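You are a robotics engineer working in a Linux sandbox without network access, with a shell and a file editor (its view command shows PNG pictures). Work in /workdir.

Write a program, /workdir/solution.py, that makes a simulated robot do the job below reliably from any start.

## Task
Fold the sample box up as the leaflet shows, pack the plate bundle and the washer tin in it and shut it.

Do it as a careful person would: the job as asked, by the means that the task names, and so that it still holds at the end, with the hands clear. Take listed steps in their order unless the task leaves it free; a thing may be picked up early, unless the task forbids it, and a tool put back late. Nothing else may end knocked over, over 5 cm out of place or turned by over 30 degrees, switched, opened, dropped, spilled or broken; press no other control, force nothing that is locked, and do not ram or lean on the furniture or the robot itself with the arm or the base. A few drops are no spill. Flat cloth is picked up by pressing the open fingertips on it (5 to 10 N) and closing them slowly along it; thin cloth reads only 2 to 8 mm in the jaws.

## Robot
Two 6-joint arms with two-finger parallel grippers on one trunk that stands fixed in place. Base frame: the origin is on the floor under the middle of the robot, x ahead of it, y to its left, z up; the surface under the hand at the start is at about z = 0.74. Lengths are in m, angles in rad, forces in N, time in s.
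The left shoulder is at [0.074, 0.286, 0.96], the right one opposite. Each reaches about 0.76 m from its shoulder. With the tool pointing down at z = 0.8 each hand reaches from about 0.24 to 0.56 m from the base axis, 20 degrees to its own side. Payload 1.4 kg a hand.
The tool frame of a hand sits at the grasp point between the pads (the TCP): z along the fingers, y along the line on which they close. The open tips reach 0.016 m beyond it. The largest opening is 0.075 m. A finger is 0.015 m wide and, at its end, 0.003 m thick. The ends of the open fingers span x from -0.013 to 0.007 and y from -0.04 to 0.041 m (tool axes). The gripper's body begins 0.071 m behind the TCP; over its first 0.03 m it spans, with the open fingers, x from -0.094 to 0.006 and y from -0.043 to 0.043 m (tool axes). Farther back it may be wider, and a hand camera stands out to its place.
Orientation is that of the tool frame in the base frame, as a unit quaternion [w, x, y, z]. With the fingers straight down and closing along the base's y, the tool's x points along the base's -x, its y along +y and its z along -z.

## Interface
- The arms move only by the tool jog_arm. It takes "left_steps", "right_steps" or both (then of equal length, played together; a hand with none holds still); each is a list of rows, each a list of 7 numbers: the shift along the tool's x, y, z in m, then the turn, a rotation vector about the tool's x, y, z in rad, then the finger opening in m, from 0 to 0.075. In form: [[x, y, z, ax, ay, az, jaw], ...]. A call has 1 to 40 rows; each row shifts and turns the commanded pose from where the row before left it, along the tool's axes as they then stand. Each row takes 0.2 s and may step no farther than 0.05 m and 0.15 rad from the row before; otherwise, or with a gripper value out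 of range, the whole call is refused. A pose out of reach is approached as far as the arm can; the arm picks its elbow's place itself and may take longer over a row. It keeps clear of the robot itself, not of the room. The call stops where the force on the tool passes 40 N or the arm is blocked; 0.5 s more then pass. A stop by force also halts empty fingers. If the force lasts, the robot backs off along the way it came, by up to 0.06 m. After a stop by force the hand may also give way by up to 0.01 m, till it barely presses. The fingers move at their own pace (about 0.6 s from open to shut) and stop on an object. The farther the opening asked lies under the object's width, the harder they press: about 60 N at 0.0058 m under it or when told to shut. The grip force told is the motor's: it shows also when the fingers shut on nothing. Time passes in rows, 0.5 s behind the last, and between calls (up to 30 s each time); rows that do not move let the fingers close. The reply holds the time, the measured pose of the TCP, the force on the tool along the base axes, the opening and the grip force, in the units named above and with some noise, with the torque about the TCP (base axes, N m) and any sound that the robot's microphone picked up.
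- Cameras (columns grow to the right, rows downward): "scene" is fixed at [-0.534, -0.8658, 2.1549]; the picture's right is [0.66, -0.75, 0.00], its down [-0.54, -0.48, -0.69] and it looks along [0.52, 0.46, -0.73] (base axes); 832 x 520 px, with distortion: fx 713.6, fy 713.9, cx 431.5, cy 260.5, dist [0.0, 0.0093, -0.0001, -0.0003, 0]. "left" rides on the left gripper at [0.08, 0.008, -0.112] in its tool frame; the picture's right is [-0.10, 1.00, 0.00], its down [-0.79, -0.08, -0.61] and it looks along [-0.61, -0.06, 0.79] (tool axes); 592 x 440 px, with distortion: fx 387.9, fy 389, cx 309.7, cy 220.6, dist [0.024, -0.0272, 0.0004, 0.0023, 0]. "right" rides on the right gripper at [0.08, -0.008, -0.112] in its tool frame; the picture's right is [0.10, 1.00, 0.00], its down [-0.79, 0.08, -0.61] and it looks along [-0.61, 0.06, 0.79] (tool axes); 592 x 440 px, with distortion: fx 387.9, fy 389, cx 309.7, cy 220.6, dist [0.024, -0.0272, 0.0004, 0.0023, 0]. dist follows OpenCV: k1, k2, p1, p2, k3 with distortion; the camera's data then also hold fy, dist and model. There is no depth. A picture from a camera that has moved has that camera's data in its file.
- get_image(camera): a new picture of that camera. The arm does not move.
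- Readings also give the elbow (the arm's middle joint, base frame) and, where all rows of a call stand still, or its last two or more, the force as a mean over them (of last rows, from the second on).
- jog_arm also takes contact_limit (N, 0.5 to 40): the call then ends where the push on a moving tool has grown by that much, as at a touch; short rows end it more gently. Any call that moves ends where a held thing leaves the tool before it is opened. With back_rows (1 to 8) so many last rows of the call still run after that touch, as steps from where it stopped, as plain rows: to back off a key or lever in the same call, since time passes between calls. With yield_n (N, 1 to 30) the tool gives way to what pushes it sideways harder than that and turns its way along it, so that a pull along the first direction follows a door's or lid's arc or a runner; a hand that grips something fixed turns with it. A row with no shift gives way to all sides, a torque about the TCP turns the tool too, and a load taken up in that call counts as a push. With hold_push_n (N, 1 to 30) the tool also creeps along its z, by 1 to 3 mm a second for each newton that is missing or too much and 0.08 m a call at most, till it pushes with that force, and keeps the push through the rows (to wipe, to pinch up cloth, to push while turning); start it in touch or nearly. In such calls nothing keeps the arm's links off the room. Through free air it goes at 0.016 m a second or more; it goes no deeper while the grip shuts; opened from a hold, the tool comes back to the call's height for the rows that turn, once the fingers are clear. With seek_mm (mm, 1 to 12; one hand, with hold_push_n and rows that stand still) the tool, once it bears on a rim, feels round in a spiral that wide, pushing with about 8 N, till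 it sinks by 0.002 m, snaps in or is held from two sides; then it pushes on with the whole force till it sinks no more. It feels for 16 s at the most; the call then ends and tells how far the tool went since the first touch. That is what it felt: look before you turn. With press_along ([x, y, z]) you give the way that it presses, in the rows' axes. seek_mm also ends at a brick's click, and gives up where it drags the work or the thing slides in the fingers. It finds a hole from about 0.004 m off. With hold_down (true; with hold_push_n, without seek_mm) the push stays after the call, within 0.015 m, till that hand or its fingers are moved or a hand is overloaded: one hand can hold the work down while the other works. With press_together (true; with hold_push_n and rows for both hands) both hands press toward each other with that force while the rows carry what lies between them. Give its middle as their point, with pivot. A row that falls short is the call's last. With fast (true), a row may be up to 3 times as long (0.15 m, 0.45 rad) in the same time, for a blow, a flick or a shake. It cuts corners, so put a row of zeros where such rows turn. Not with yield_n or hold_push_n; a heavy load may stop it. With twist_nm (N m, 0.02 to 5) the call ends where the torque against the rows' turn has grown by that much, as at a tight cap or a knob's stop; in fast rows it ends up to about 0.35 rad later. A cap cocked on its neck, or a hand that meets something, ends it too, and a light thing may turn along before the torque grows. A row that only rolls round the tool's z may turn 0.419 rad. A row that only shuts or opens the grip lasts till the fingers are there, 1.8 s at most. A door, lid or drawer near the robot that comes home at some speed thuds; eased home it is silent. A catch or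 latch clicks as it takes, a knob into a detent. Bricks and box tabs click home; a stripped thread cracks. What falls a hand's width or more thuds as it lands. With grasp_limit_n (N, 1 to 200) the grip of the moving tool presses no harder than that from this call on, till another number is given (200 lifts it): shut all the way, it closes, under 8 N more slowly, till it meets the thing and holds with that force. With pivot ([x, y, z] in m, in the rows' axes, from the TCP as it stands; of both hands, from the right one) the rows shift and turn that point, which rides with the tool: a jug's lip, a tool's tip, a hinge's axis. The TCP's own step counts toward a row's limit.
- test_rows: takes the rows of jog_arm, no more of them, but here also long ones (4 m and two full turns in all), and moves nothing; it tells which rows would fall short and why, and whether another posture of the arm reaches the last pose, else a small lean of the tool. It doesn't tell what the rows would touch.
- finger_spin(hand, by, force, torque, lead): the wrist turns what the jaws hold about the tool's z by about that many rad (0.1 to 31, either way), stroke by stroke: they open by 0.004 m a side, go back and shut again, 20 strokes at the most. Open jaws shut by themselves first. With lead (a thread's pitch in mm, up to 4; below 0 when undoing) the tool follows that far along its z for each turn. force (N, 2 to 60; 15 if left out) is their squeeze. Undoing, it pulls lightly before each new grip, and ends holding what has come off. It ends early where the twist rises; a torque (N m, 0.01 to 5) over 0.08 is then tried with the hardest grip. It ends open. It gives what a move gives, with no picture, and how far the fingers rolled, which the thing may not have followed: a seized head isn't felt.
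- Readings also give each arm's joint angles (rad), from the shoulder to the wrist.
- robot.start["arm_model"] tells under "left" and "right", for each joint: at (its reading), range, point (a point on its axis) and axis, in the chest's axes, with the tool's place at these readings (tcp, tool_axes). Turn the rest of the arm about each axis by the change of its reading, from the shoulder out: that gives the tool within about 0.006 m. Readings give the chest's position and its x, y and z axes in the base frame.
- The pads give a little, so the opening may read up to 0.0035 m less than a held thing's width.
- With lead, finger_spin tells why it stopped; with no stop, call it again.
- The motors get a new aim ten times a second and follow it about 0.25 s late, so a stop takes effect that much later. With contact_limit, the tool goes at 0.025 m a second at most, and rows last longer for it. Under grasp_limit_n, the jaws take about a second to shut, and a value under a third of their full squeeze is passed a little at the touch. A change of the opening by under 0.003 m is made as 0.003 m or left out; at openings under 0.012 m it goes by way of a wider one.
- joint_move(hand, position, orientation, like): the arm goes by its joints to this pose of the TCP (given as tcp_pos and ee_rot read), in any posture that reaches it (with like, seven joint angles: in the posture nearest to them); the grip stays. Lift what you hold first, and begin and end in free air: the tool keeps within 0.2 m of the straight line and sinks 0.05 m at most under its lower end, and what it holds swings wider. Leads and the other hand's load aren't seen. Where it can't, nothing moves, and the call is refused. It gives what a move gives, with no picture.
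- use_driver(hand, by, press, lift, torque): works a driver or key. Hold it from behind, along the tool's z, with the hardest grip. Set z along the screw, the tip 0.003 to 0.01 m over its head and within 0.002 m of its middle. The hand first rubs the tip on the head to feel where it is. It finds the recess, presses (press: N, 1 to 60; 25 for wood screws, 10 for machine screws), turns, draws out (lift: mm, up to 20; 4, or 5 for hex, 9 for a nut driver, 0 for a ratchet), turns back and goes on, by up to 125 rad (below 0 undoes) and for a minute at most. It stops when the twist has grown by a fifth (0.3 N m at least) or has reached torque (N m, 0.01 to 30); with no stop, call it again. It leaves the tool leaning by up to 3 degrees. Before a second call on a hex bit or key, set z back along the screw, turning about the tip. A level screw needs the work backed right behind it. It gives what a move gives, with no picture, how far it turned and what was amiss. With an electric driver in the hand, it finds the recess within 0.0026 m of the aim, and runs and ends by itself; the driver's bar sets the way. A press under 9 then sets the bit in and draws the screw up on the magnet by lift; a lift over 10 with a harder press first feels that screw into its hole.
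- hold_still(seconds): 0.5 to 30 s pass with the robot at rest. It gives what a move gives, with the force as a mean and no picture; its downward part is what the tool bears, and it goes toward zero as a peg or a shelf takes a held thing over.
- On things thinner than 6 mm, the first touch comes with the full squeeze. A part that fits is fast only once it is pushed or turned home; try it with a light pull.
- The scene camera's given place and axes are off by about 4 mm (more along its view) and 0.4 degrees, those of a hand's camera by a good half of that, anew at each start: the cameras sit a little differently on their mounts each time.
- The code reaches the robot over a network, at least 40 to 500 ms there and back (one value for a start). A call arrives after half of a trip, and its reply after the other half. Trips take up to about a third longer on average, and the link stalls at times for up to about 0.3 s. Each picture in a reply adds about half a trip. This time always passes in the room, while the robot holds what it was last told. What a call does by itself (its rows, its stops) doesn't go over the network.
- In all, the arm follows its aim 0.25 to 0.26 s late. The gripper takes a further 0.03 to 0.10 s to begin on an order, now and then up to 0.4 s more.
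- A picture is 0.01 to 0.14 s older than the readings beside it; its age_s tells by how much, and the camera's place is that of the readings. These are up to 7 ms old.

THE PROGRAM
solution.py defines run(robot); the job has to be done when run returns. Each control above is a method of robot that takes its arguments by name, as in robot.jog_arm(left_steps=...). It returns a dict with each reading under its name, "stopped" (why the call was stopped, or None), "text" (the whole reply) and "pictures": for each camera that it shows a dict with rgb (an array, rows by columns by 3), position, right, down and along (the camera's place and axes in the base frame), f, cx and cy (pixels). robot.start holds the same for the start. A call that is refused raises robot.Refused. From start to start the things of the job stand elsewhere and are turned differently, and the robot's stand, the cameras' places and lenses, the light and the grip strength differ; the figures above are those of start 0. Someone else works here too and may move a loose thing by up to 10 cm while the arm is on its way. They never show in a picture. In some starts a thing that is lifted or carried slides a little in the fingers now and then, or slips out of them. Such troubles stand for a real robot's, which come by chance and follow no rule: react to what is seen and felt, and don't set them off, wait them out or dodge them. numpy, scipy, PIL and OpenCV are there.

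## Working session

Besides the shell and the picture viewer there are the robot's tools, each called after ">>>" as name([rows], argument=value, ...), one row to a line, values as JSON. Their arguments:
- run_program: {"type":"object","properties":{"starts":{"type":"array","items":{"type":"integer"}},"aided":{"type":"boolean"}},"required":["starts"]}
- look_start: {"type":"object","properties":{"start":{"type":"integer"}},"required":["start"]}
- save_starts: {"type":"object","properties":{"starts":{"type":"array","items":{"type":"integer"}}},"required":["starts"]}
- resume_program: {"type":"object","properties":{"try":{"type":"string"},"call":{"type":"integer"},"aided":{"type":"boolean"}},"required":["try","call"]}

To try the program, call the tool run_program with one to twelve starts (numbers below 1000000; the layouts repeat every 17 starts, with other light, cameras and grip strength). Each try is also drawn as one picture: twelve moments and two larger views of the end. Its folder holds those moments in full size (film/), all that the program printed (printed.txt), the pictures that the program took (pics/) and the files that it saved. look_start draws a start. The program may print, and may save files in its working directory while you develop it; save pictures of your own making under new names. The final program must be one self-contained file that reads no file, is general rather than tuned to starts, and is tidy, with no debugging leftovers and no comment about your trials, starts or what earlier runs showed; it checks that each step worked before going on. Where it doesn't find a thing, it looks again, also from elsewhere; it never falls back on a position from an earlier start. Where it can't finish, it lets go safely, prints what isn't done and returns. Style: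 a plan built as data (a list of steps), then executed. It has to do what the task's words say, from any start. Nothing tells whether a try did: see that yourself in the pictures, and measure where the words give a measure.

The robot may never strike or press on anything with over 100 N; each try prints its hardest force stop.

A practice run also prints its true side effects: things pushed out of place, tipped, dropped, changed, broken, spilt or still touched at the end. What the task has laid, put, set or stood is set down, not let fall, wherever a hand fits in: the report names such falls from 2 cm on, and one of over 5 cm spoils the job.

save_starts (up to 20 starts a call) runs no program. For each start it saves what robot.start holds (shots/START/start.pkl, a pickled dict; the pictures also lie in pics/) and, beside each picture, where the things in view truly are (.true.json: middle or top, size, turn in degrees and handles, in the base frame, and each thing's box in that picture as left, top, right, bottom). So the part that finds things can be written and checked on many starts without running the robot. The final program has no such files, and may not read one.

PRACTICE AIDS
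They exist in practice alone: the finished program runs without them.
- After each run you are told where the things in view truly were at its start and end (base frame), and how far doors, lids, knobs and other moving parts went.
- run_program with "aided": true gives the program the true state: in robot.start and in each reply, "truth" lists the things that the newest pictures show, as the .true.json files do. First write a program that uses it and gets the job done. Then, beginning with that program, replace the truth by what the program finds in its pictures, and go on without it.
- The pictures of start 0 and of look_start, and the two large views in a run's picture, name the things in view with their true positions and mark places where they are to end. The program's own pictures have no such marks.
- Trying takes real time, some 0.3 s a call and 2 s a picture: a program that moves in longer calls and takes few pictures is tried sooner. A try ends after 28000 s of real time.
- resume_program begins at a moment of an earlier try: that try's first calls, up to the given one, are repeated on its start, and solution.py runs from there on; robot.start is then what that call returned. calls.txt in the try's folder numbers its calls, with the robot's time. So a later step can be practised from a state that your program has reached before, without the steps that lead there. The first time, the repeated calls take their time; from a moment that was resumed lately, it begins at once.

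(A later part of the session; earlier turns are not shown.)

View /workdir/v/scenes0.png

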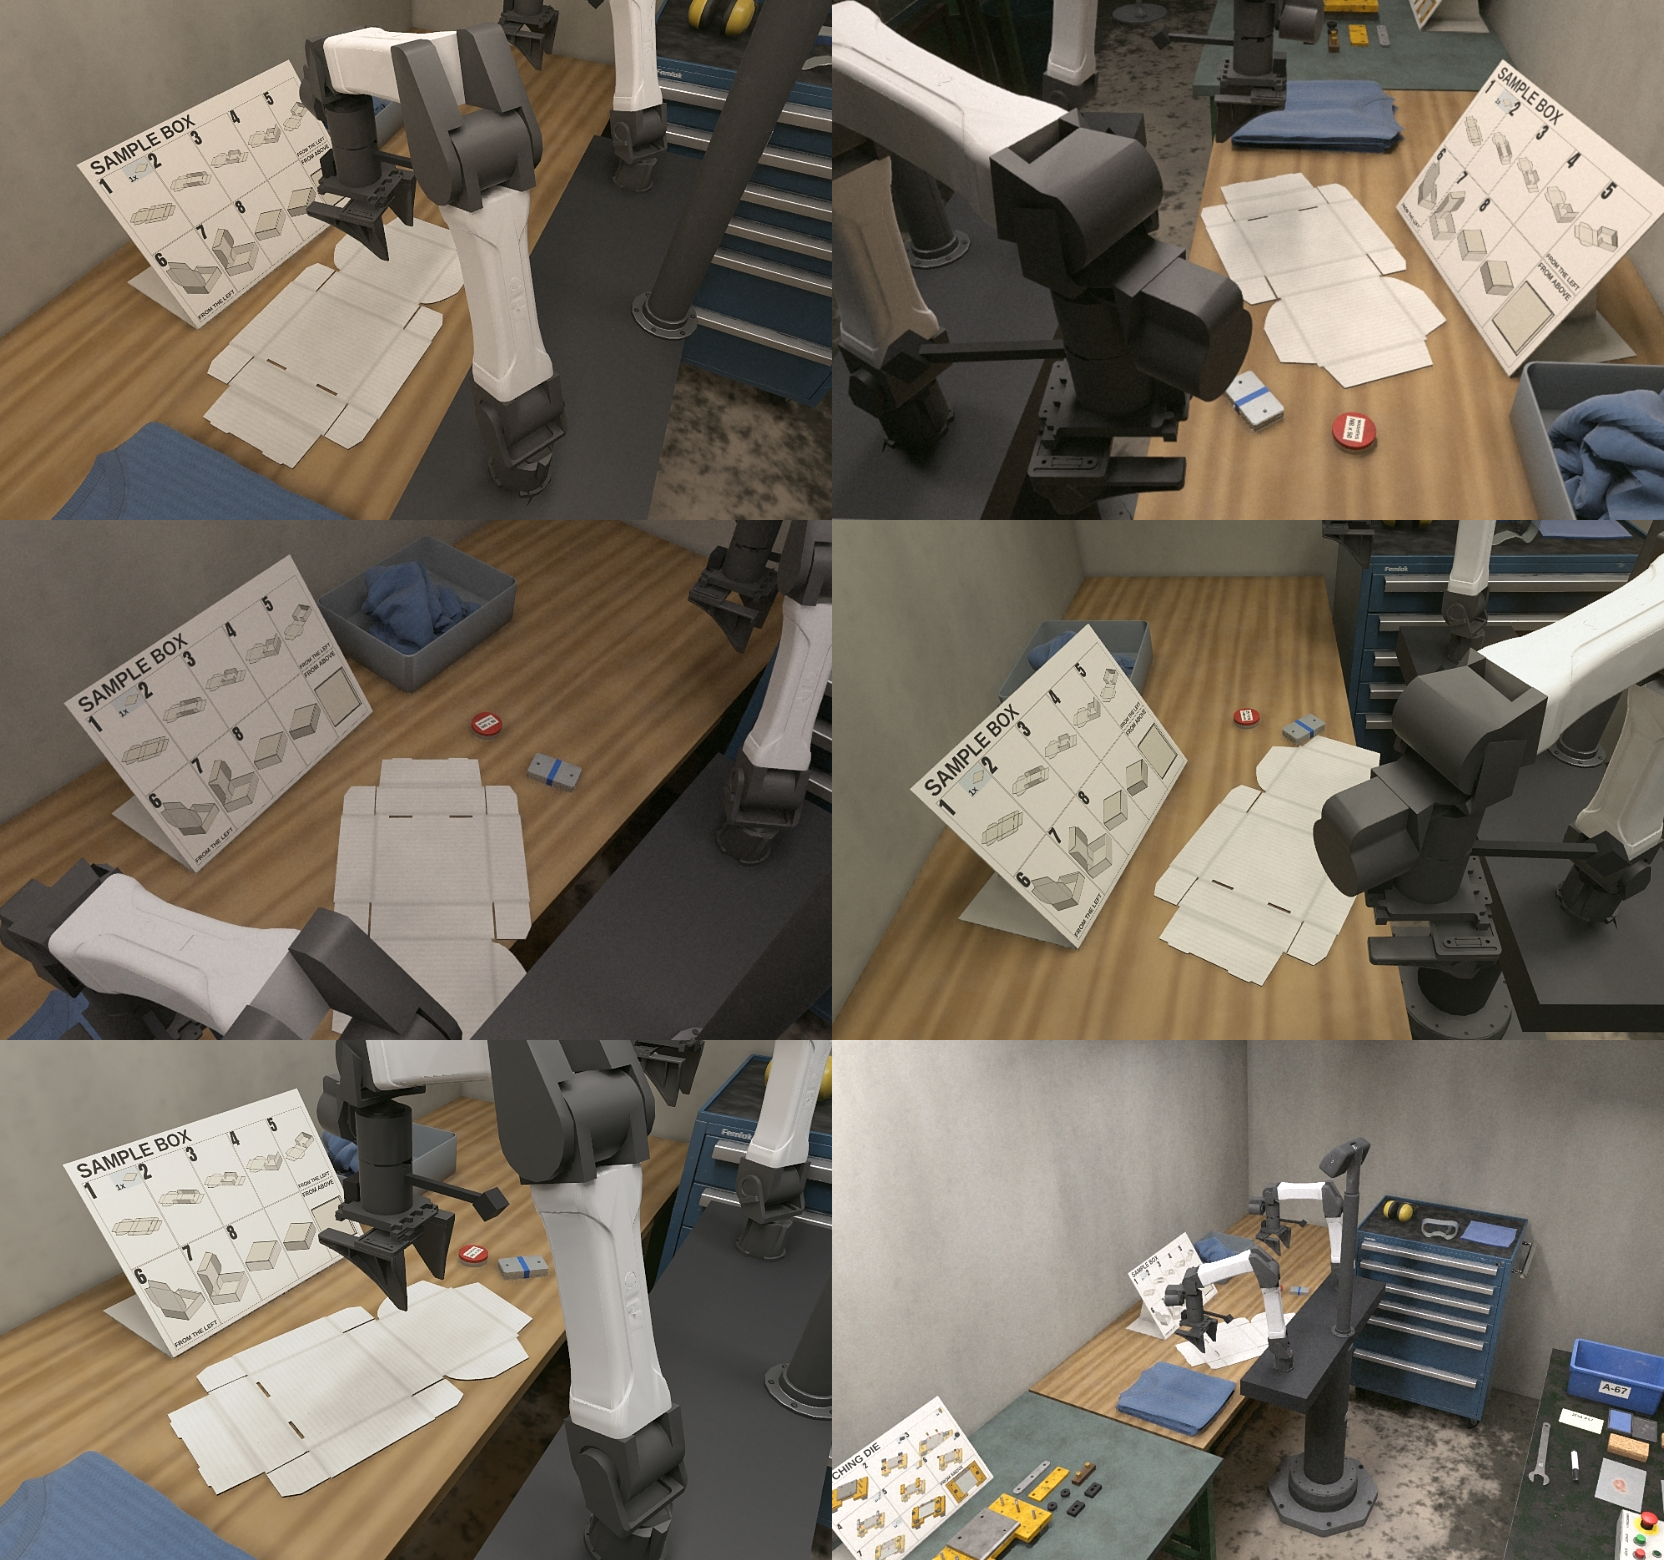

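View /workdir/v/scenes1.png

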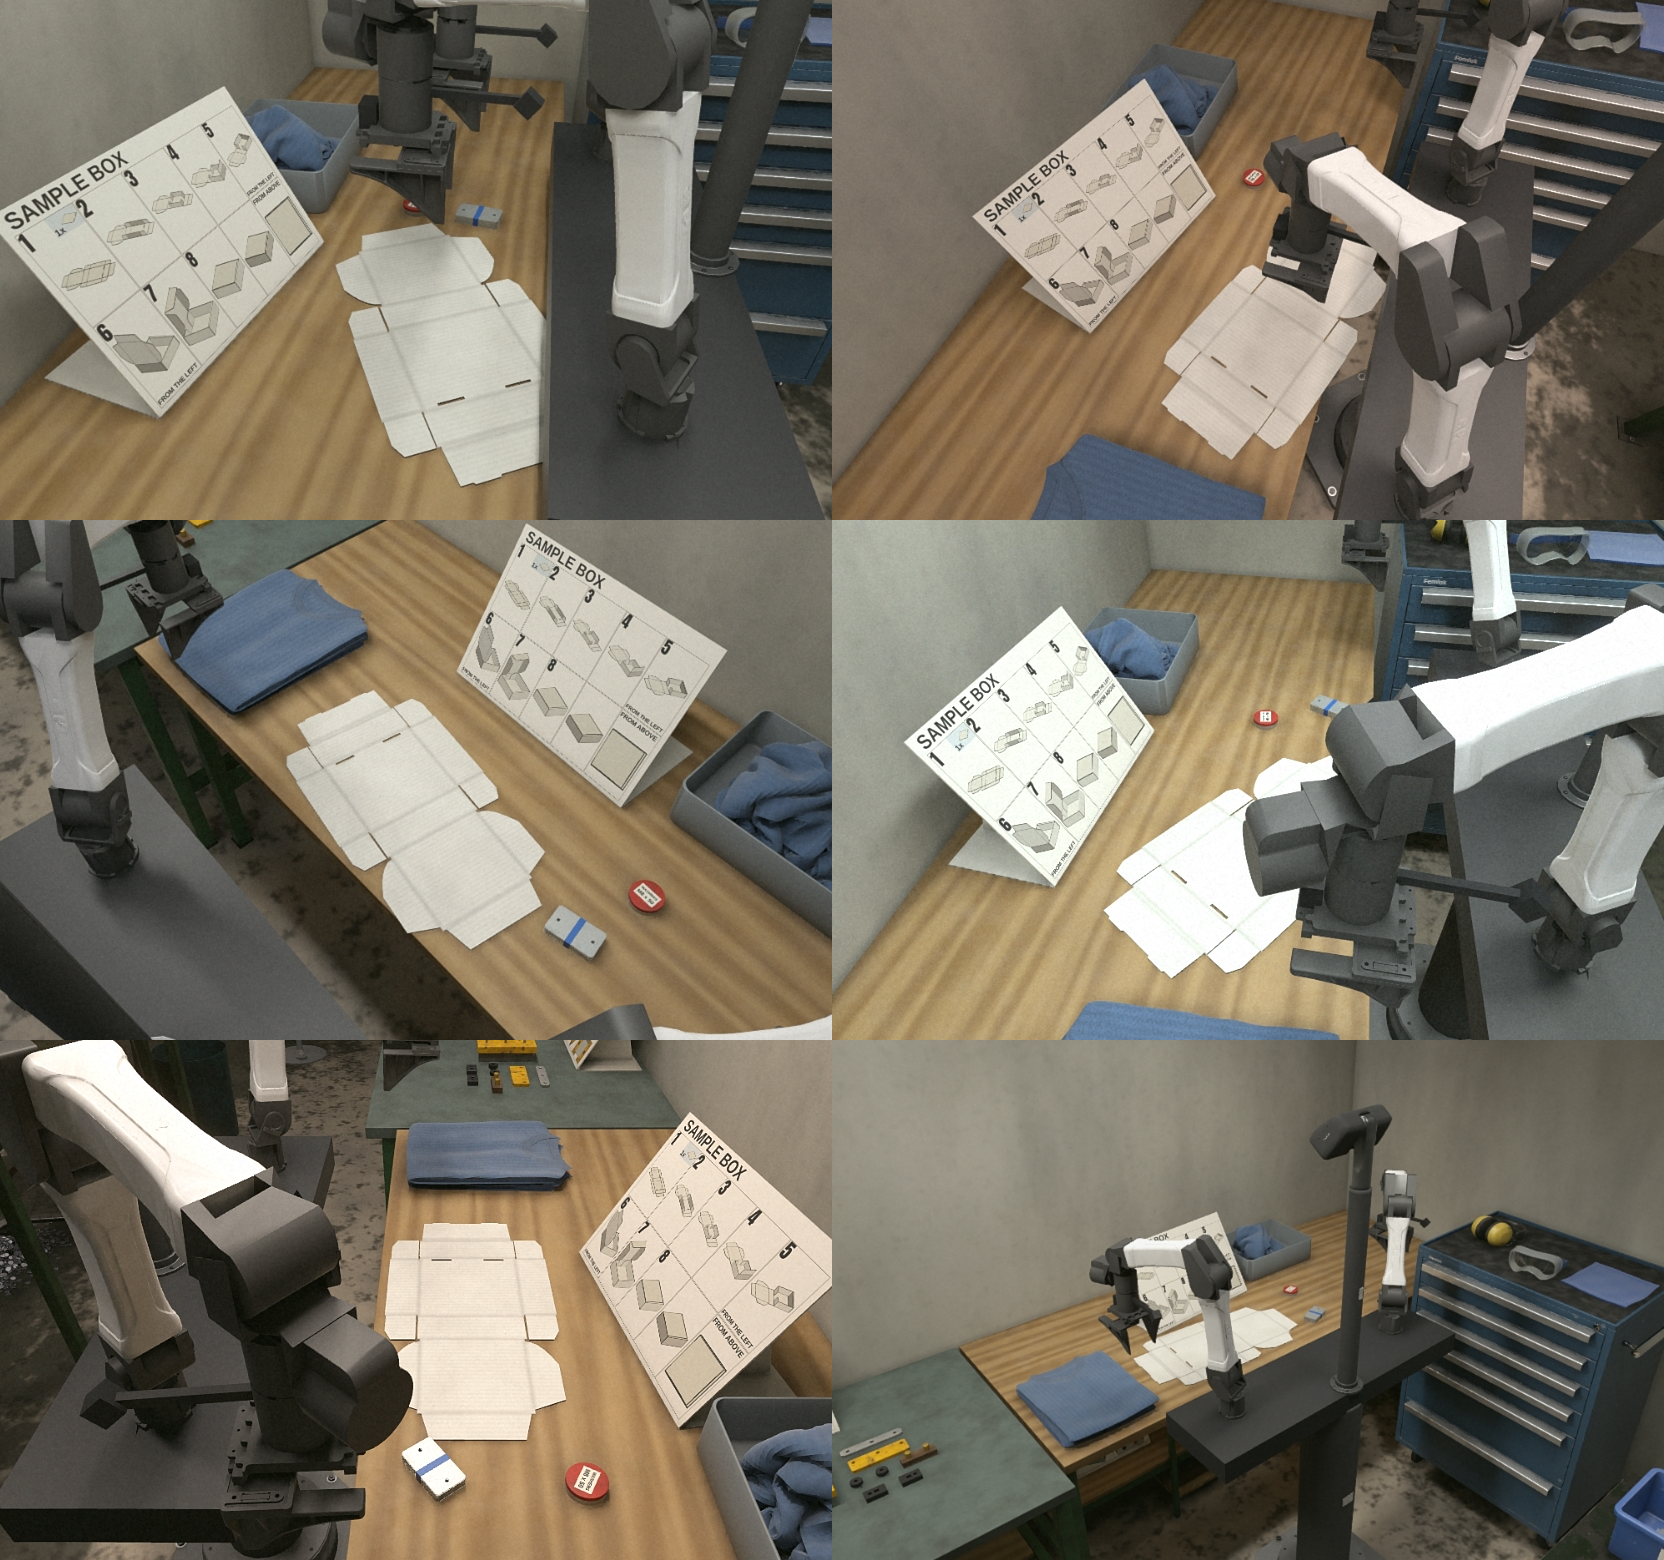

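View /workdir/v/scenes2.png

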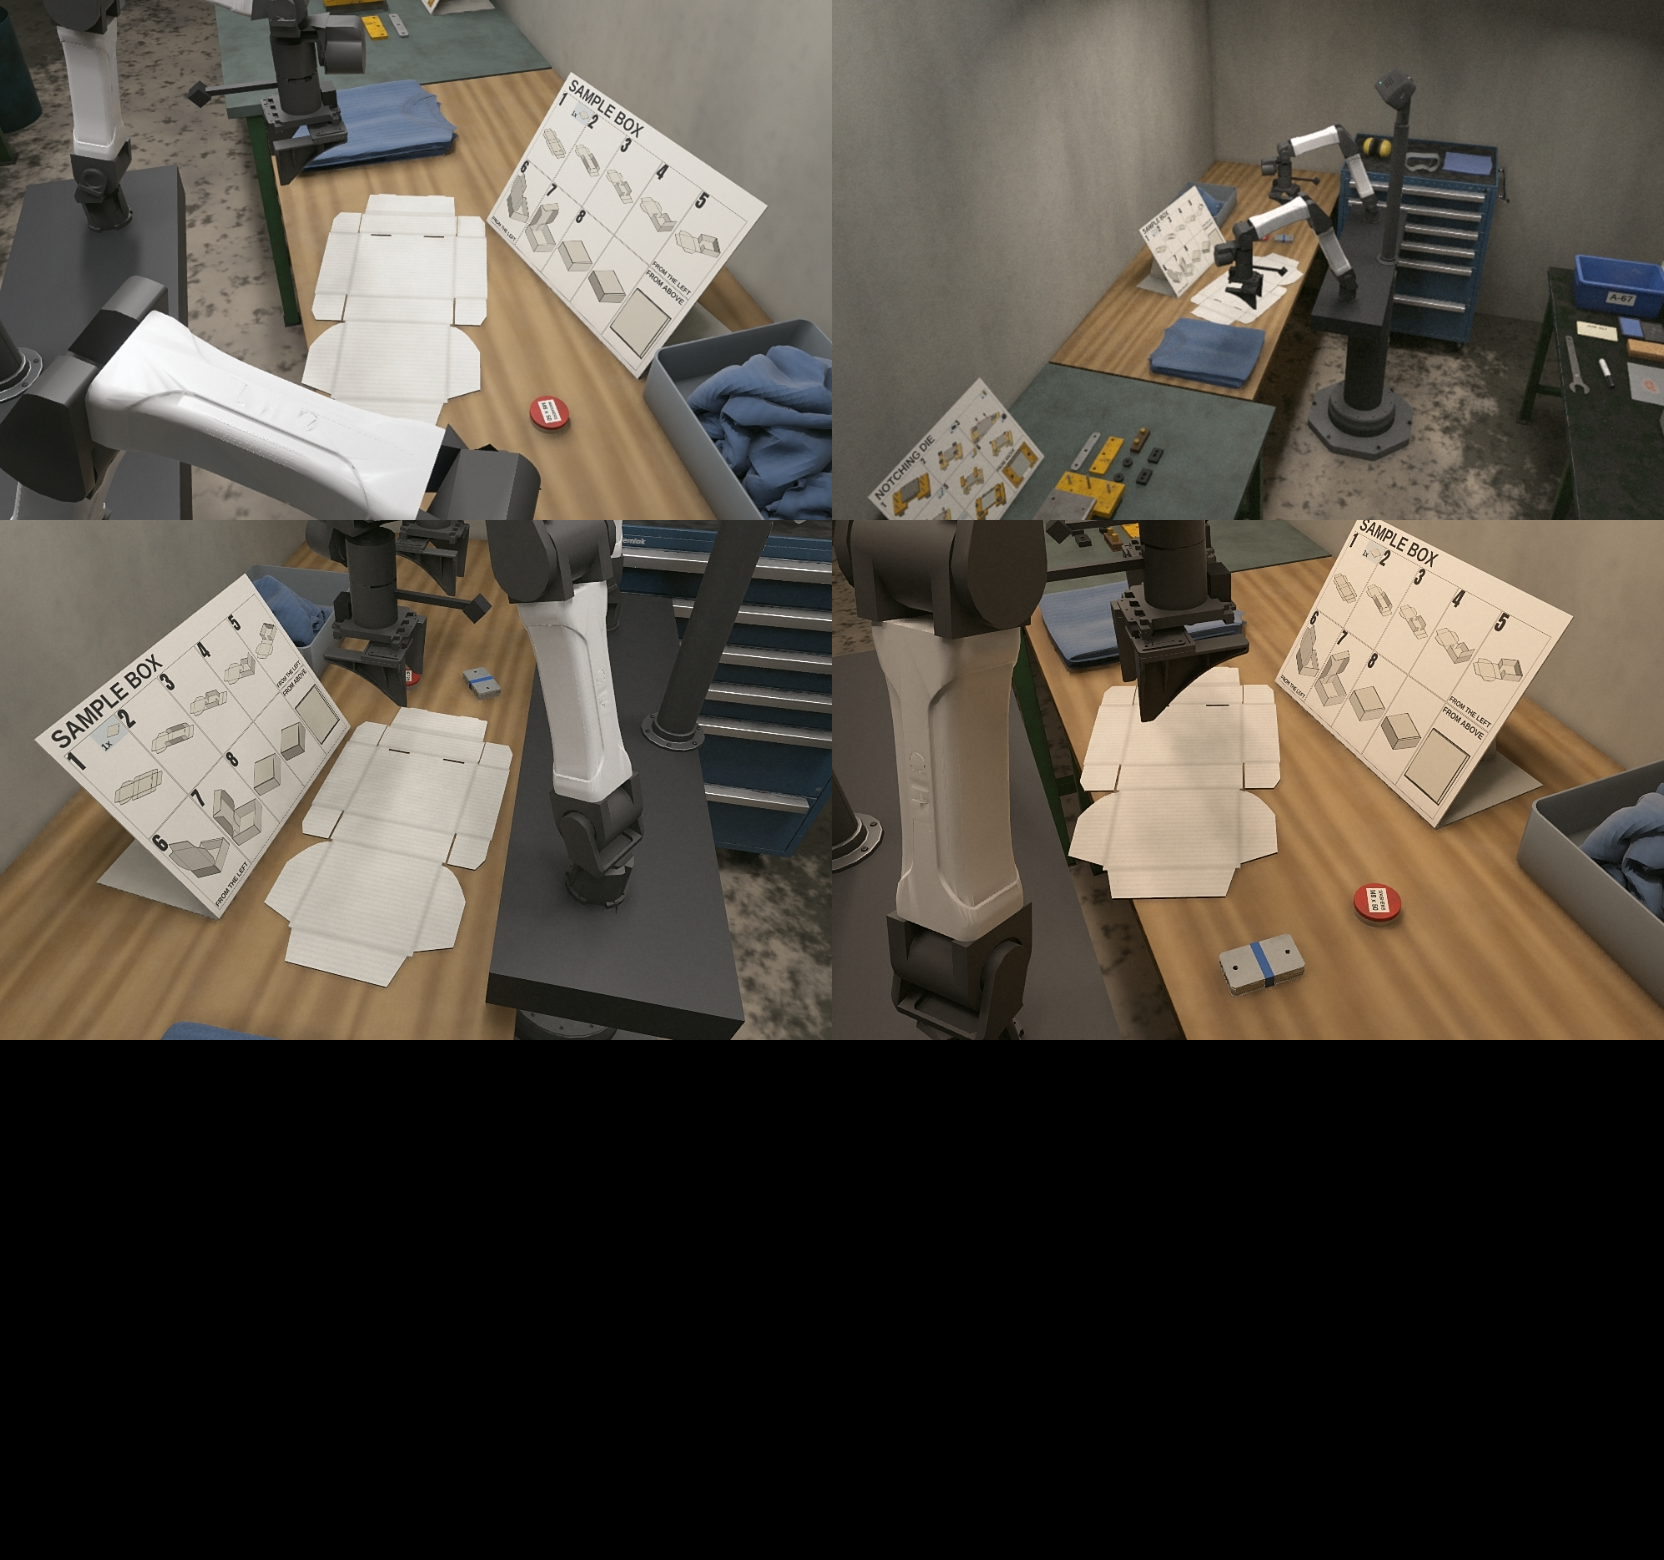

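```bash
cd /workdir; python3 -c "
import cv2,numpy as np
im=cv2.imread('shots/7/pics/000_scene.png')
src=np.float32([[-3,228],[224,87],[324,243],[160,416]])
dst=np.float32([[0,0],[1400,0],[1400,900],[0,900]])
H=cv2.getPerspectiveTransform(src,dst)
cv2.imwrite('v/leaf.png',cv2.warpPerspective(im,H,(1400,900),flags=cv2.INTER_CUBIC))
"; cat shots/15/pics/*.true.json | python3 -c "
import sys,re
s=sys.stdin.read()
for m in re.findall(r'\{\"name\": \"folding leaflet.*?\}',s): print(m)"
```

```text
{"name": "folding leaflet", "centre": [0.588, 0.147, 0.873], "size": [0.42, 0.193, 0.265], "yaw": -96.0, "tilt": 0, "foot_top_z": [0.74, 1.005], "box": [215, 203, 627, 458]}
{"name": "folding leaflet", "centre": [0.588, 0.147, 0.873], "size": [0.42, 0.193, 0.265], "yaw": -96.0, "tilt": 0, "foot_top_z": [0.74, 1.005], "box": [458, 206, 627, 459]}
{"name": "folding leaflet", "centre": [0.588, 0.147, 0.873], "size": [0.42, 0.193, 0.265], "yaw": -96.0, "tilt": 0, "foot_top_z": [0.74, 1.005], "box": [33, 53, 351, 401]}
```

View /workdir/v/leaf.png

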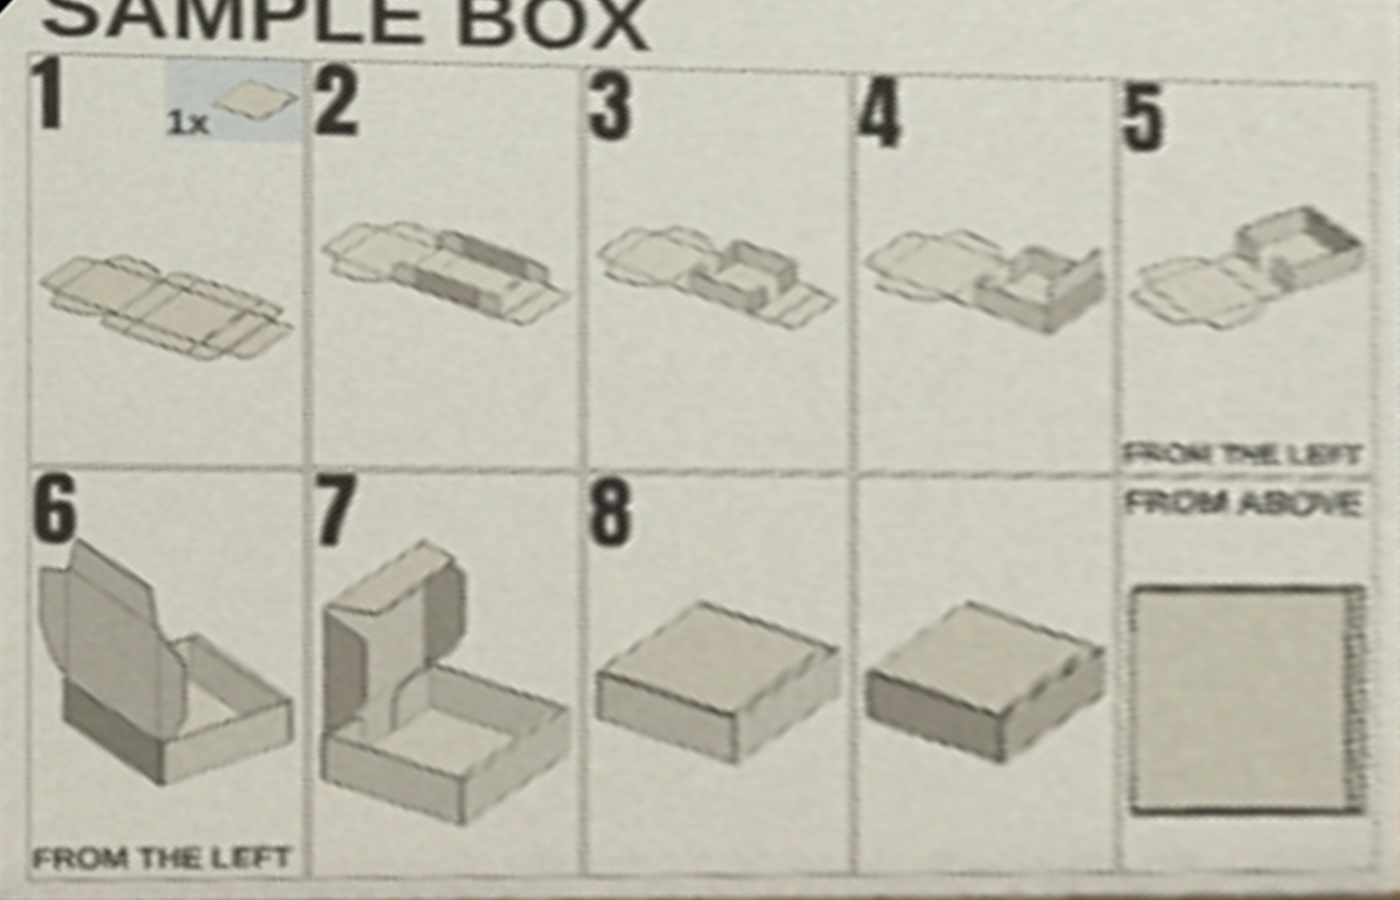

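```bash
cd /workdir; cat > kin_probe.py <<'E'
import pickle,numpy as np
from scipy.spatial.transform import Rotation as Ro
for s in (0,3,9):
  st=pickle.load(open(f'shots/{s}/start.pkl','rb'))
  print(st['chest position'],st['chest axes'])
  for h in('left','right'):
    m=st['arm_model'][h]
    P=np.array(m['point']);A=np.array(m['axis']);at=np.array(m['at'])
    tcp=np.array(m['tcp']);T=np.array(m['tool_axes'])
    # move to reference config
    q=np.array([0,0,0,np.pi/2,0,np.pi/2,0])
    R=np.eye(3);t=np.zeros(3)
    for i in range(7):
        if i==2: continue
        print(h,i,np.round(R@P[i]+t,4),np.round(R@A[i],3))
        r=Ro.from_rotvec(A[i]/np.linalg.norm(A[i])*(q[i]-at[i])).as_matrix()
        t=R@(P[i]-r@P[i])+t;R=R@r
    print(np.round(R@tcp+t,4),np.round(R@T.T,3).T.tolist())
E
python3 kin_probe.py
```

```text
[0.0, 0.0002, 0.9598] [[1.0, 0.0, 0.0], [0.0, 1.0, 0.0], [0.0, 0.0, 1.0]]
left 0 [ 0.06    0.3    -0.0409] [ 0.  0. -1.]
left 1 [0.08 0.3  0.  ] [0. 1. 0.]
left 3 [0.08  0.3   0.264] [ 0.  1. -0.]
left 4 [0.325  0.2999 0.324 ] [ 0.  1. -0.]
left 5 [0.399  0.3    0.3635] [-0.  0.  1.]
left 6 [0.4343 0.3    0.324 ] [-1. -0.  0.]
[0.5652 0.3    0.28  ] [[-0.0, -0.0, -1.0], [-0.0, 1.0, -0.0], [1.0, 0.0, -0.0]]
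right 0 [ 0.06   -0.3    -0.0409] [0. 0. 1.]
right 1 [ 0.08 -0.3  -0.  ] [-0.  1.  0.]
right 3 [ 0.08   -0.2999  0.264 ] [-0.  1.  0.]
right 4 [ 0.325 -0.3    0.324] [-0.  1.  0.]
right 5 [ 0.399  -0.3     0.3634] [ 0.  0. -1.]
right 6 [ 0.4343 -0.3     0.324 ] [1. 0. 0.]
[ 0.5653 -0.2999  0.2799] [[0.0, 0.0, -1.0], [-0.0, 1.0, 0.0], [1.0, 0.0, 0.0]]
[-0.0001, 0.0, 0.9601] [[1.0, 0.0, 0.0], [0.0, 1.0, 0.0], [0.0, 0.0, 1.0]]
left 0 [ 0.06    0.3    -0.0409] [ 0.  0. -1.]
left 1 [0.08 0.3  0.  ] [0. 1. 0.]
left 3 [0.08  0.3   0.264] [0. 1. 0.]
left 4 [0.325  0.2999 0.324 ] [0. 1. 0.]
left 5 [0.399  0.3    0.3635] [-0.  0.  1.]
left 6 [0.4343 0.3    0.324 ] [-1.  0. -0.]
[0.5653 0.2999 0.28  ] [[0.0, -0.0, -1.0], [0.0, 1.0, -0.0], [1.0, -0.0, 0.0]]
right 0 [ 0.06   -0.3    -0.0409] [0. 0. 1.]
right 1 [ 0.08   -0.2999  0.    ] [-0.  1.  0.]
right 3 [ 0.08  -0.3    0.264] [-0.  1.  0.]
right 4 [ 0.325 -0.3    0.324] [-0.  1.  0.]
right 5 [ 0.399  -0.3     0.3635] [-0. -0. -1.]
right 6 [ 0.4343 -0.3     0.324 ] [ 1.  0. -0.]
[ 0.5654 -0.2999  0.28  ] [[0.0, 0.0, -1.0], [-0.0, 1.0, 0.0], [1.0, 0.0, -0.0]]
[0.0, -0.0002, 0.96] [[1.0, 0.0, 0.0], [0.0, 1.0, 0.0], [0.0, 0.0, 1.0]]
left 0 [ 0.06    0.3    -0.0409] [ 0.  0. -1.]
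left 1 [0.08   0.2999 0.    ] [-0.  1.  0.]
left 3 [0.08  0.3   0.264] [-0.  1. -0.]
left 4 [0.325 0.3   0.324] [-0.  1. -0.]
left 5 [0.399  0.3    0.3635] [0. 0. 1.]
left 6 [0.4343 0.3    0.324 ] [-1.  0.  0.]
[0.5653 0.3    0.2799] [[-0.0, -0.0, -1.0], [0.0, 1.0, -0.0], [1.0, -0.0, -0.0]]
right 0 [ 0.06   -0.3    -0.0409] [0. 0. 1.]
right 1 [ 0.08   -0.2999  0.    ] [0. 1. 0.]
right 3 [ 0.08  -0.3    0.264] [0. 1. 0.]
right 4 [ 0.325 -0.3    0.324] [0. 1. 0.]
right 5 [ 0.399  -0.3     0.3635] [ 0.  0. -1.]
right 6 [ 0.4342 -0.3     0.324 ] [ 1. -0.  0.]
[ 0.5653 -0.3001  0.28  ] [[0.0, 0.0, -1.0], [0.0, 1.0, -0.0], [1.0, -0.0, 0.0]]
```

```bash
mkdir -p /workdir/dev; cd /workdir/dev; cat > kin.py <<'E'
import numpy as np
from scipy.spatial.transform import Rotation as Rot

def rot(v):
    return Rot.from_rotvec(np.asarray(v, float)).as_matrix()

def rotvec(R):
    return Rot.from_matrix(R).as_rotvec()

def quat_R(q):
    return Rot.from_quat([q[1], q[2], q[3], q[0]]).as_matrix()

def unit(v):
    v = np.asarray(v, float)
    return v / np.linalg.norm(v)

def pose(R, p):
    T = np.eye(4); T[:3, :3] = R; T[:3, 3] = p
    return T

X, Y, Z = np.eye(3)
SIDE = {'left': 1.0, 'right': -1.0}
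LIM = np.array([[-2.58, 2.58], [-1.536, 2.059], [0.035, 3.054], [-1.536, 1.536], [-1.536, 1.536], [-2.059, 2.059]])
TOOL = np.array([[0, 0, 1.], [0, 1, 0], [-1, 0, 0]])

def canon(hand, q7):
    s = SIDE[hand]
    return np.array([-s * q7[0], q7[1], q7[3], q7[4], s * (q7[5] - np.pi / 2), -s * q7[6]])

def fk(hand, q, frames=False):
    p = np.array([0.06, 0.3 * SIDE[hand], 0.96]); R = rot(Z * q[0]); F = []
    p = p + R @ [0.02, 0, 0]; R = R @ rot(Y * q[1]); F.append(pose(R, p))
    p = p + R @ [0, 0, 0.264]; R = R @ rot(Y * (q[2] - np.pi / 2)); F.append(pose(R, p))
    p = p + R @ [0.245, 0, 0.06]; R = R @ rot(Y * q[3]); F.append(pose(R, p))
    p = p + R @ [0.074, 0, 0]; R = R @ rot(Z * q[4]); F.append(pose(R, p))
    R = R @ rot(X * q[5]); T = pose(R @ TOOL, p + R @ [0.1663, 0, -0.044])
    return (T, F) if frames else T

def ik(hand, T):
    """Joint angles for a tool pose, and the margin to the nearest limit (rad; below 0: out of reach)."""
    R = T[:3, :3]
    W = T[:3, 3] - 0.1663 * R[:, 2] - 0.044 * R[:, 0] - [0.06, 0.3 * SIDE[hand], 0.96]
    a1 = np.arctan2(W[1], W[0]); c, s = np.cos(a1), np.sin(a1)
    M = np.array([[c, s, 0], [-s, c, 0], [0, 0, 1]]) @ R @ TOOL.T
    a5 = np.arcsin(np.clip(M[1, 0], -1, 1))
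    pitch = np.arctan2(-M[2, 0], M[0, 0])
    if pitch < -1.0: pitch += 2 * np.pi
    a6 = np.arctan2(-M[1, 2], M[1, 1])
    r = np.hypot(W[0], W[1]) - 0.02 - 0.074 * np.cos(pitch); h = W[2] + 0.074 * np.sin(pitch)
    L1, L2, d = 0.264, np.hypot(0.245, 0.06), np.hypot(r, h)
    cb = (d * d - L1 * L1 - L2 * L2) / (2 * L1 * L2)
    bend = np.arccos(np.clip(cb, -1, 1))
    q2 = np.arctan2(r, h) - np.arctan2(L2 * np.sin(bend), L1 + L2 * np.cos(bend))
    q3 = bend + np.arctan2(0.06, 0.245)
    q = np.array([a1, q2, q3, pitch - q2 - q3 + np.pi / 2, a5, a6])
    margin = min((q - LIM[:, 0]).min(), (LIM[:, 1] - q).min(), (L1 + L2 - d) * 10)
    return q, margin
E
python3 - <<'E'
import pickle
from kin import *
for s in (0,3,9):
  st=pickle.load(open(f'../shots/{s}/start.pkl','rb'))
  for h in SIDE:
    q=canon(h,st[h+'_joint angles']);T=fk(h,q)
    print(np.round(T[:3,3]-st[h+'_tcp_pos'],4),np.round(rotvec(T[:3,:3].T@quat_R(st[h+'_ee_rot'])),3),np.round(ik(h,T)[0]-q,4),ik(h,T)[1])
E
cat > base.py <<'E'
def frame(z, xhint):
    z = unit(z); x = unit(np.asarray(xhint, float) - z * np.dot(xhint, z))
    return np.column_stack([x, np.cross(z, x), z])

class Bot:
    def __init__(s, robot):
        s.r = robot; s.last = robot.start
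        s.cmd = {h: s.meas(h) for h in SIDE}
        s.jaw = {h: min(0.075, s.last[h + '_grip_width']) for h in SIDE}
    def meas(s, h):
        return pose(quat_R(s.last[h + '_ee_rot']), s.last[h + '_tcp_pos'])
    def rows(s, h, way, step, turn):
        out = []; T = s.cmd[h]; j0 = s.jaw[h]
        for w in way:
            G, j = w[0], (j0 if w[1] is None else w[1])
            rv = rotvec(T[:3, :3].T @ G[:3, :3])
            n = w[2] if len(w) > 2 else max(1, int(np.ceil(max(np.linalg.norm(G[:3, 3] - T[:3, 3]) / step, np.linalg.norm(rv) / turn))))
            A = T
            for i in range(1, n + 1):
                B = pose(T[:3, :3] @ rot(rv * i / n), T[:3, 3] + (G[:3, 3] - T[:3, 3]) * i / n)
                out.append([*(A[:3, :3].T @ (B[:3, 3] - A[:3, 3])), *(rv / n), j0 + (j - j0) * i / n]); A = B
            T = G; j0 = j
        return [[float(v) for v in r] for r in out], T, j0
    def go(s, left=None, right=None, step=0.03, turn=0.12, **kw):
        rows = {}
        for h, way in (('left', left), ('right', right)):
            if way is not None:
                rows[h], s.cmd[h], s.jaw[h] = s.rows(h, way, step, turn)
        n = max(len(r) for r in rows.values())
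        for h in rows: rows[h] += [[0.] * 6 + [s.jaw[h]]] * (n - len(rows[h]))
        for i in range(0, n, 40):
            s.last = s.r.jog_arm(**{h + '_steps': r[i:i + 40] for h, r in rows.items()}, **kw)
            if s.last['stopped']: print('STOP', s.last['stopped']); break
        for h in rows:
            M = s.meas(h)
            print(' %5.1f' % s.last['time'], h, 'at', np.round(M[:3, 3], 4), 'err mm', np.round((M[:3, 3] - s.cmd[h][:3, 3]) * 1000, 1), 'deg', np.round(np.degrees(rotvec(M[:3, :3] @ s.cmd[h][:3, :3].T)), 1), 'F', s.last[h + '_contact_force'], 'w', s.last[h + '_grip_width'], 'ik %.2f' % ik(h, s.cmd[h])[1])
        return s.last
    def joints(s, r=None):
        t = (r or s.last).get('truth') or []
        if isinstance(t, dict): t = t['things']
        print('   ', {x['name'][11:]: x['now'] for x in t if 'now' in x and x['name'].startswith('sample')}, [(x['centre'], x['yaw'], x['tilt']) for x in t if x['name'] == 'sample box'])
E
cat > e1.py <<'E'
def run(robot):
    b = Bot(robot)
    print(robot.start.keys())
    D = frame(-Z, -X)
    r = b.go(left=[(pose(D, [0.33, 0.25, 0.95]), None)])
    print(r['text']); print(r['pictures'].keys()); b.joints()
    for i in range(3):
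        r = robot.jog_arm(left_steps=[[0, 0, 0, 0, 0, 0, 0.075]]); print(r['left_tcp_pos'], r['time'])
    for i in range(4):
        r = robot.jog_arm(left_steps=[[0, 0, 0.002, 0, 0, 0, 0.075]]); print(r['left_tcp_pos'], r['time'])
    for i in range(4):
        r = robot.jog_arm(left_steps=[[0, 0, -0.002, 0, 0, 0, 0.075]]); print(r['left_tcp_pos'], r['time'])
    b.go(left=[(pose(frame([0.3, 0, -1], -X), [0.48, 0.25, 0.90]), None)])
    b.go(left=[(pose(frame([0.1, -0.1, -1], -X), [0.50, 0.15, 0.86]), None)])
    b.go(left=[(pose(frame([-0.2, -0.1, -1], -X), [0.40, 0.15, 0.90]), 0.0)])
    b.go(right=[(pose(frame([0, 0, -1], -Y), [0.40, -0.15, 0.92]), 0.0)])
    r = robot.get_image(camera='scene'); print(r['text']); b.joints(r)
E
cat > mk.sh <<'E'
#!/bin/bash
cd /workdir/dev; cat "$@" > ../solution.py
E
chmod +x mk.sh; ./mk.sh kin.py base.py e1.py
```

```text
[ 0.      0.0001 -0.0002] [ 0.001 -0.001 -0.   ] [-0. -0.  0. -0. -0. -0.] 0.27200000000000113
[0.0004 0.0002 0.    ] [-0.    -0.     0.002] [ 0.  0. -0.  0. -0. -0.] 0.24799999999999955
[-0.0002  0.0003 -0.0001] [ 0.001 -0.002 -0.   ] [ 0.  0.  0.  0. -0.  0.] 0.32600000000000007
[-0.0003 -0.0001  0.0001] [ 0.    -0.001 -0.   ] [-0. -0.  0. -0.  0.  0.] 0.25500000000000056
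[ 0.0003 -0.     -0.    ] [-0.001  0.    -0.001] [-0. -0.  0. -0.  0. -0.] 0.24800000000000066
[ 0.     -0.0001 -0.    ] [-0.002 -0.001  0.001] [ 0.  0.  0. -0. -0.  0.] 0.23900000000000032
```

>>> run_program(starts=[11], aided=true)

```text
start 11: the program ran to its end; ended at 24 s after 17 calls; force stops 0; side effects: none; picture: runs/002_start11/film.png
truly, at the start (base frame, m): sample box middle [0.434, 0.087, 0.741], turned -180.0 degrees; plate bundle middle [0.375, -0.301, 0.748], turned -54.0 degrees; sample box inside top [0.434, 0.085, 0.743], turned -180.0 degrees; washer tin middle [0.567, -0.323, 0.748], turned -119.0 degrees; folded work shirt middle [0.49, 0.546, 0.769], turned -89.0 degrees; sample box inner wall middle [0.434, 0.257, 0.741], turned to -0.0 degrees (shut 90.0, open 0.0); sample box right front ear middle [0.32, 0.194, 0.741], turned to -0.0 degrees (shut 90.0, open 0.0); folded work shirt middle [0.507, 0.551, 0.749], turned -91.0 degrees; sample box wall top middle [0.434, 0.227, 0.741], turned to -0.0 degrees (shut 90.0, open 0.0); sample box front wall middle [0.434, 0.196, 0.741], turned to -0.0 degrees (shut 90.0, open 0.0); top tool cabinet drawer middle [-0.1, -0.717, 0.872], slid to 0.0 (shut 0.0, open 0.375); sample box lid flap middle [0.435, -0.226, 0.741], turned to 0.0 degrees (shut 90.0, open 0.0); sample box right side middle [0.32, 0.087, 0.741], turned to -0.0 degrees (shut 90.0, open 0.0); sample box left front ear middle [0.548, 0.195, 0.741], turned to -0.0 degrees (shut 90.0, open 0.0); second tool cabinet drawer middle [-0.1, -0.717, 0.779], slid to 0.0 (shut 0.0, open 0.375); sample box right lid wing middle [0.331, -0.13, 0.741], turned to 0.0 degrees (shut 90.0, open 0.0)
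truly, at the end (base frame, m): sample box middle [0.434, 0.087, 0.741], turned -180.0 degrees; plate bundle middle [0.375, -0.301, 0.748], turned -54.0 degrees; sample box inside top [0.434, 0.085, 0.743], turned -180.0 degrees; washer tin middle [0.567, -0.323, 0.748], turned -119.0 degrees; sample box front wall middle [0.434, 0.196, 0.741], turned to -0.0 degrees (shut 90.0, open 0.0); sample box wall top middle [0.434, 0.227, 0.741], turned to -0.0 degrees (shut 90.0, open 0.0); sample box right front ear middle [0.32, 0.194, 0.741], turned to -0.0 degrees (shut 90.0, open 0.0); sample box lid middle [0.435, -0.126, 0.741], turned to 0.0 degrees (shut 90.0, open 0.0); sample box inner wall middle [0.434, 0.257, 0.741], turned to -0.0 degrees (shut 90.0, open 0.0); sample box right side middle [0.32, 0.087, 0.741], turned to -0.0 degrees (shut 90.0, open 0.0); sample box right lid wing middle [0.331, -0.13, 0.741], turned to 0.0 degrees (shut 90.0, open 0.0); sample box lid flap middle [0.435, -0.226, 0.741], turned to 0.0 degrees (shut 90.0, open 0.0); sample box left front ear middle [0.548, 0.195, 0.741], turned to -0.0 degrees (shut 90.0, open 0.0); sample box back wall middle [0.434, -0.022, 0.741], turned to -0.0 degrees (shut 90.0, open 0.0); sample box left side middle [0.548, 0.087, 0.741], turned to -0.0 degrees (shut 90.0, open 0.0); sample box left lid wing middle [0.538, -0.129, 0.741], turned to 0.0 degrees (shut 90.0, open 0.0)
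truly, parts that move: sample box inner wall turns from 90 (shut) to 0 (open) degrees: -0 at the start, -0 to -0 on the way, -0 at the end; sample box right front ear turns from 90 (shut) to 0 (open) degrees: -0 at the start, -0 to -0 on the way, -0 at the end; sample box wall top turns from 90 (shut) to 0 (open) degrees: -0 at the start, -0 to -0 on the way, -0 at the end; sample box front wall turns from 90 (shut) to 0 (open) degrees: -0 at the start, -0 to -0 on the way, -0 at the end; top tool cabinet drawer slides from 0 (shut) to 375 (open) mm: 0 at the start, 0 to 0 on the way, 0 at the end; sample box lid flap turns from 90 (shut) to 0 (open) degrees: 0 at the start, 0 to 0 on the way, 0 at the end; sample box right side turns from 90 (shut) to 0 (open) degrees: -0 at the start, -0 to -0 on the way, -0 at the end; sample box left front ear turns from 90 (shut) to 0 (open) degrees: -0 at the start, -0 to -0 on the way, -0 at the end
ce', 'left_joint angles', 'left_elbow', 'right_tcp_pos', 'right_ee_rot', 'right_contact_force', 'right_torque', 'right_grip_width', 'right_finger_force', 'right_joint angles', 'right_elbow', 'chest position', 'chest axes', 'truth', 'pictures', 'arm_model'])
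   2.1 left at [0.3286 0.2528 0.951 ] err mm [-1.4  2.8  1. ] deg [0.1 0.3 0. ] F [-2.0, 0.2, -0.1] w 0.075 ik 0.32
time: 2.1
left_tcp_pos: [0.3286, 0.2528, 0.951]
left_ee_rot: [-0.003, 0.0, 1.0, 0.001]
left_contact_force: [-2.0, 0.2, -0.1]
left_torque: [-0.01, 0.03, -0.01]
left_grip_width: 0.075
left_finger_force: 0.0
left_joint angles: [0.15, 0.18, 0.0, 1.747, 1.222, 1.573, 0.15]
left_elbow: [0.1261, 0.29, 1.2199]
right_tcp_pos: [0.2341, -0.497, 0.9791]
right_ee_rot: [-0.002, 0.001, 1.0, -0.007]
right_contact_force: [0.2, 1.0, 0.0]
right_torque: [0.02, 0.06, -0.02]
right_grip_width: 0.075
right_finger_force: 0.1
right_joint angles: [-0.728, 0.077, 0.0, 1.751, 1.309, 1.585, -0.726]
right_elbow: [0.09, -0.3269, 1.2231]
left joints allow a turn about the tool's z of: [2.269, -1.92]
chest position: [-0.0, -0.0001, 0.96]
chest axes: [[1.0, 0.0, 0.0], [0.0, 1.0, 0.0], [0.0, 0.0, 1.0]]
dict_keys([])
    {'right front ear': -0.0, 'inner wall': -0.0, 'wall top': -0.0, 'front wall': -0.0, 'right side': -0.0, 'left front ear': -0.0, 'right back ear': 0.0, 'left side': -0.0, 'back wall': -0.0, 'left back ear': 0.0} [([0.434, 0.087, 0.741], -180.0, 0)]
[0.3285, 0.2528, 0.9508] 3.2
[0.3285, 0.2528, 0.9508] 4.3
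[0.3286, 0.2527, 0.9508] 5.4
[0.3304, 0.2517, 0.9501] 6.5
[0.3313, 0.2519, 0.9485] 7.6
[0.3311, 0.2508, 0.9462] 8.7
[0.3313, 0.2504, 0.9441] 9.8
[0.3306, 0.251, 0.9446] 10.9
[0.3304, 0.2509, 0.9449] 12.0
[0.3296, 0.2508, 0.9457] 13.2
[0.3302, 0.2506, 0.9477] 14.3
  16.4 left at [0.4775 0.2483 0.9022] err mm [-2.5 -1.7  2.2] deg [-0.4  0.   0.1] F [-2.7, 0.2, -0.1] w 0.075 ik 0.69
  18.1 left at [0.5014 0.1541 0.8632] err mm [1.4 4.1 3.2] deg [ 0.2 -0.4  0.1] F [-4.2, 1.4, -0.8] w 0.075 ik 0.38
  19.7 left at [0.4014 0.1523 0.8976] err mm [ 1.4  2.3 -2.4] deg [ 0.5  0.1 -0.1] F [-1.8, 1.0, 0.3] w 0.0 ik 0.16
  23.6 right at [ 0.4004 -0.1523  0.9195] err mm [ 0.4 -2.3 -0.5] deg [ 0.3 -0.2 -0.4] F [-1.8, -1.6, -0.1] w 0.0 ik 0.34
taken
    {'front wall': -0.0, 'wall top': -0.0, 'right front ear': -0.0, 'lid': 0.0, 'inner wall': -0.0, 'right side': -0.0, 'right lid wing': 0.0, 'lid flap': 0.0, 'left front ear': -0.0, 'back wall': -0.0, 'left side': -0.0, 'left lid wing': 0.0} [([0.434, 0.087, 0.741], -180.0, 0)]
```

```bash
cd /workdir/dev; cat > e2.py <<'E'
def run(robot):
    b = Bot(robot)
    D = frame(-Z, -X)
    b.go(left=[(pose(frame([0.2, -0.1, -1], -X), [0.46, 0.20, 0.93]), None)])
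    robot.get_image(camera='left')
    b.go(left=[(pose(frame([-0.25, 0.0, -1], -X), [0.33, 0.15, 0.92]), None)])
    robot.get_image(camera='left')
    b.go(left=[(pose(frame([0.0, -0.6, -1], Y), [0.35, 0.02, 0.95]), 0.075)], right=[(pose(frame([0, 0, -1], -X), [0.35, -0.15, 0.95]), 0.0)])
    robot.get_image(camera='left')
    b.go(right=[(pose(frame([0, 0, -1], -Y), [0.35, -0.15, 0.95]), 0.0)])
    robot.get_image(camera='left')
    robot.get_image(camera='right')
    b.go(right=[(pose(frame([0, 0, -1], Y-X), [0.35, -0.15, 0.95]), 0.03)])
    robot.get_image(camera='left')
    robot.get_image(camera='scene')
E
./mk.sh kin.py base.py e2.py
cat > mont.py <<'E'
import sys,glob
from PIL import Image,ImageDraw
def mont(files,out,cols=3,w=592):
    ims=[Image.open(f).convert('RGB') for f in files]
    ims=[i.resize((w,int(i.height*w/i.width)),Image.LANCZOS) for i in ims]
    h=max(i.height for i in ims)
    M=Image.new('RGB',(w*min(cols,len(ims)),h*((len(ims)+cols-1)//cols)))
    for k,(i,f) in enumerate(zip(ims,files)):
        ImageDraw.Draw(i).text((4,4),f.split('/')[-1],fill=(255,255,0))
        M.paste(i,(w*(k%cols),h*(k//cols)))
    M.save(out)
if __name__=='__main__':
    mont(sys.argv[3:],'/workdir/v/m.png',int(sys.argv[1]),int(sys.argv[2]))
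E
```

```text
(no output)
```

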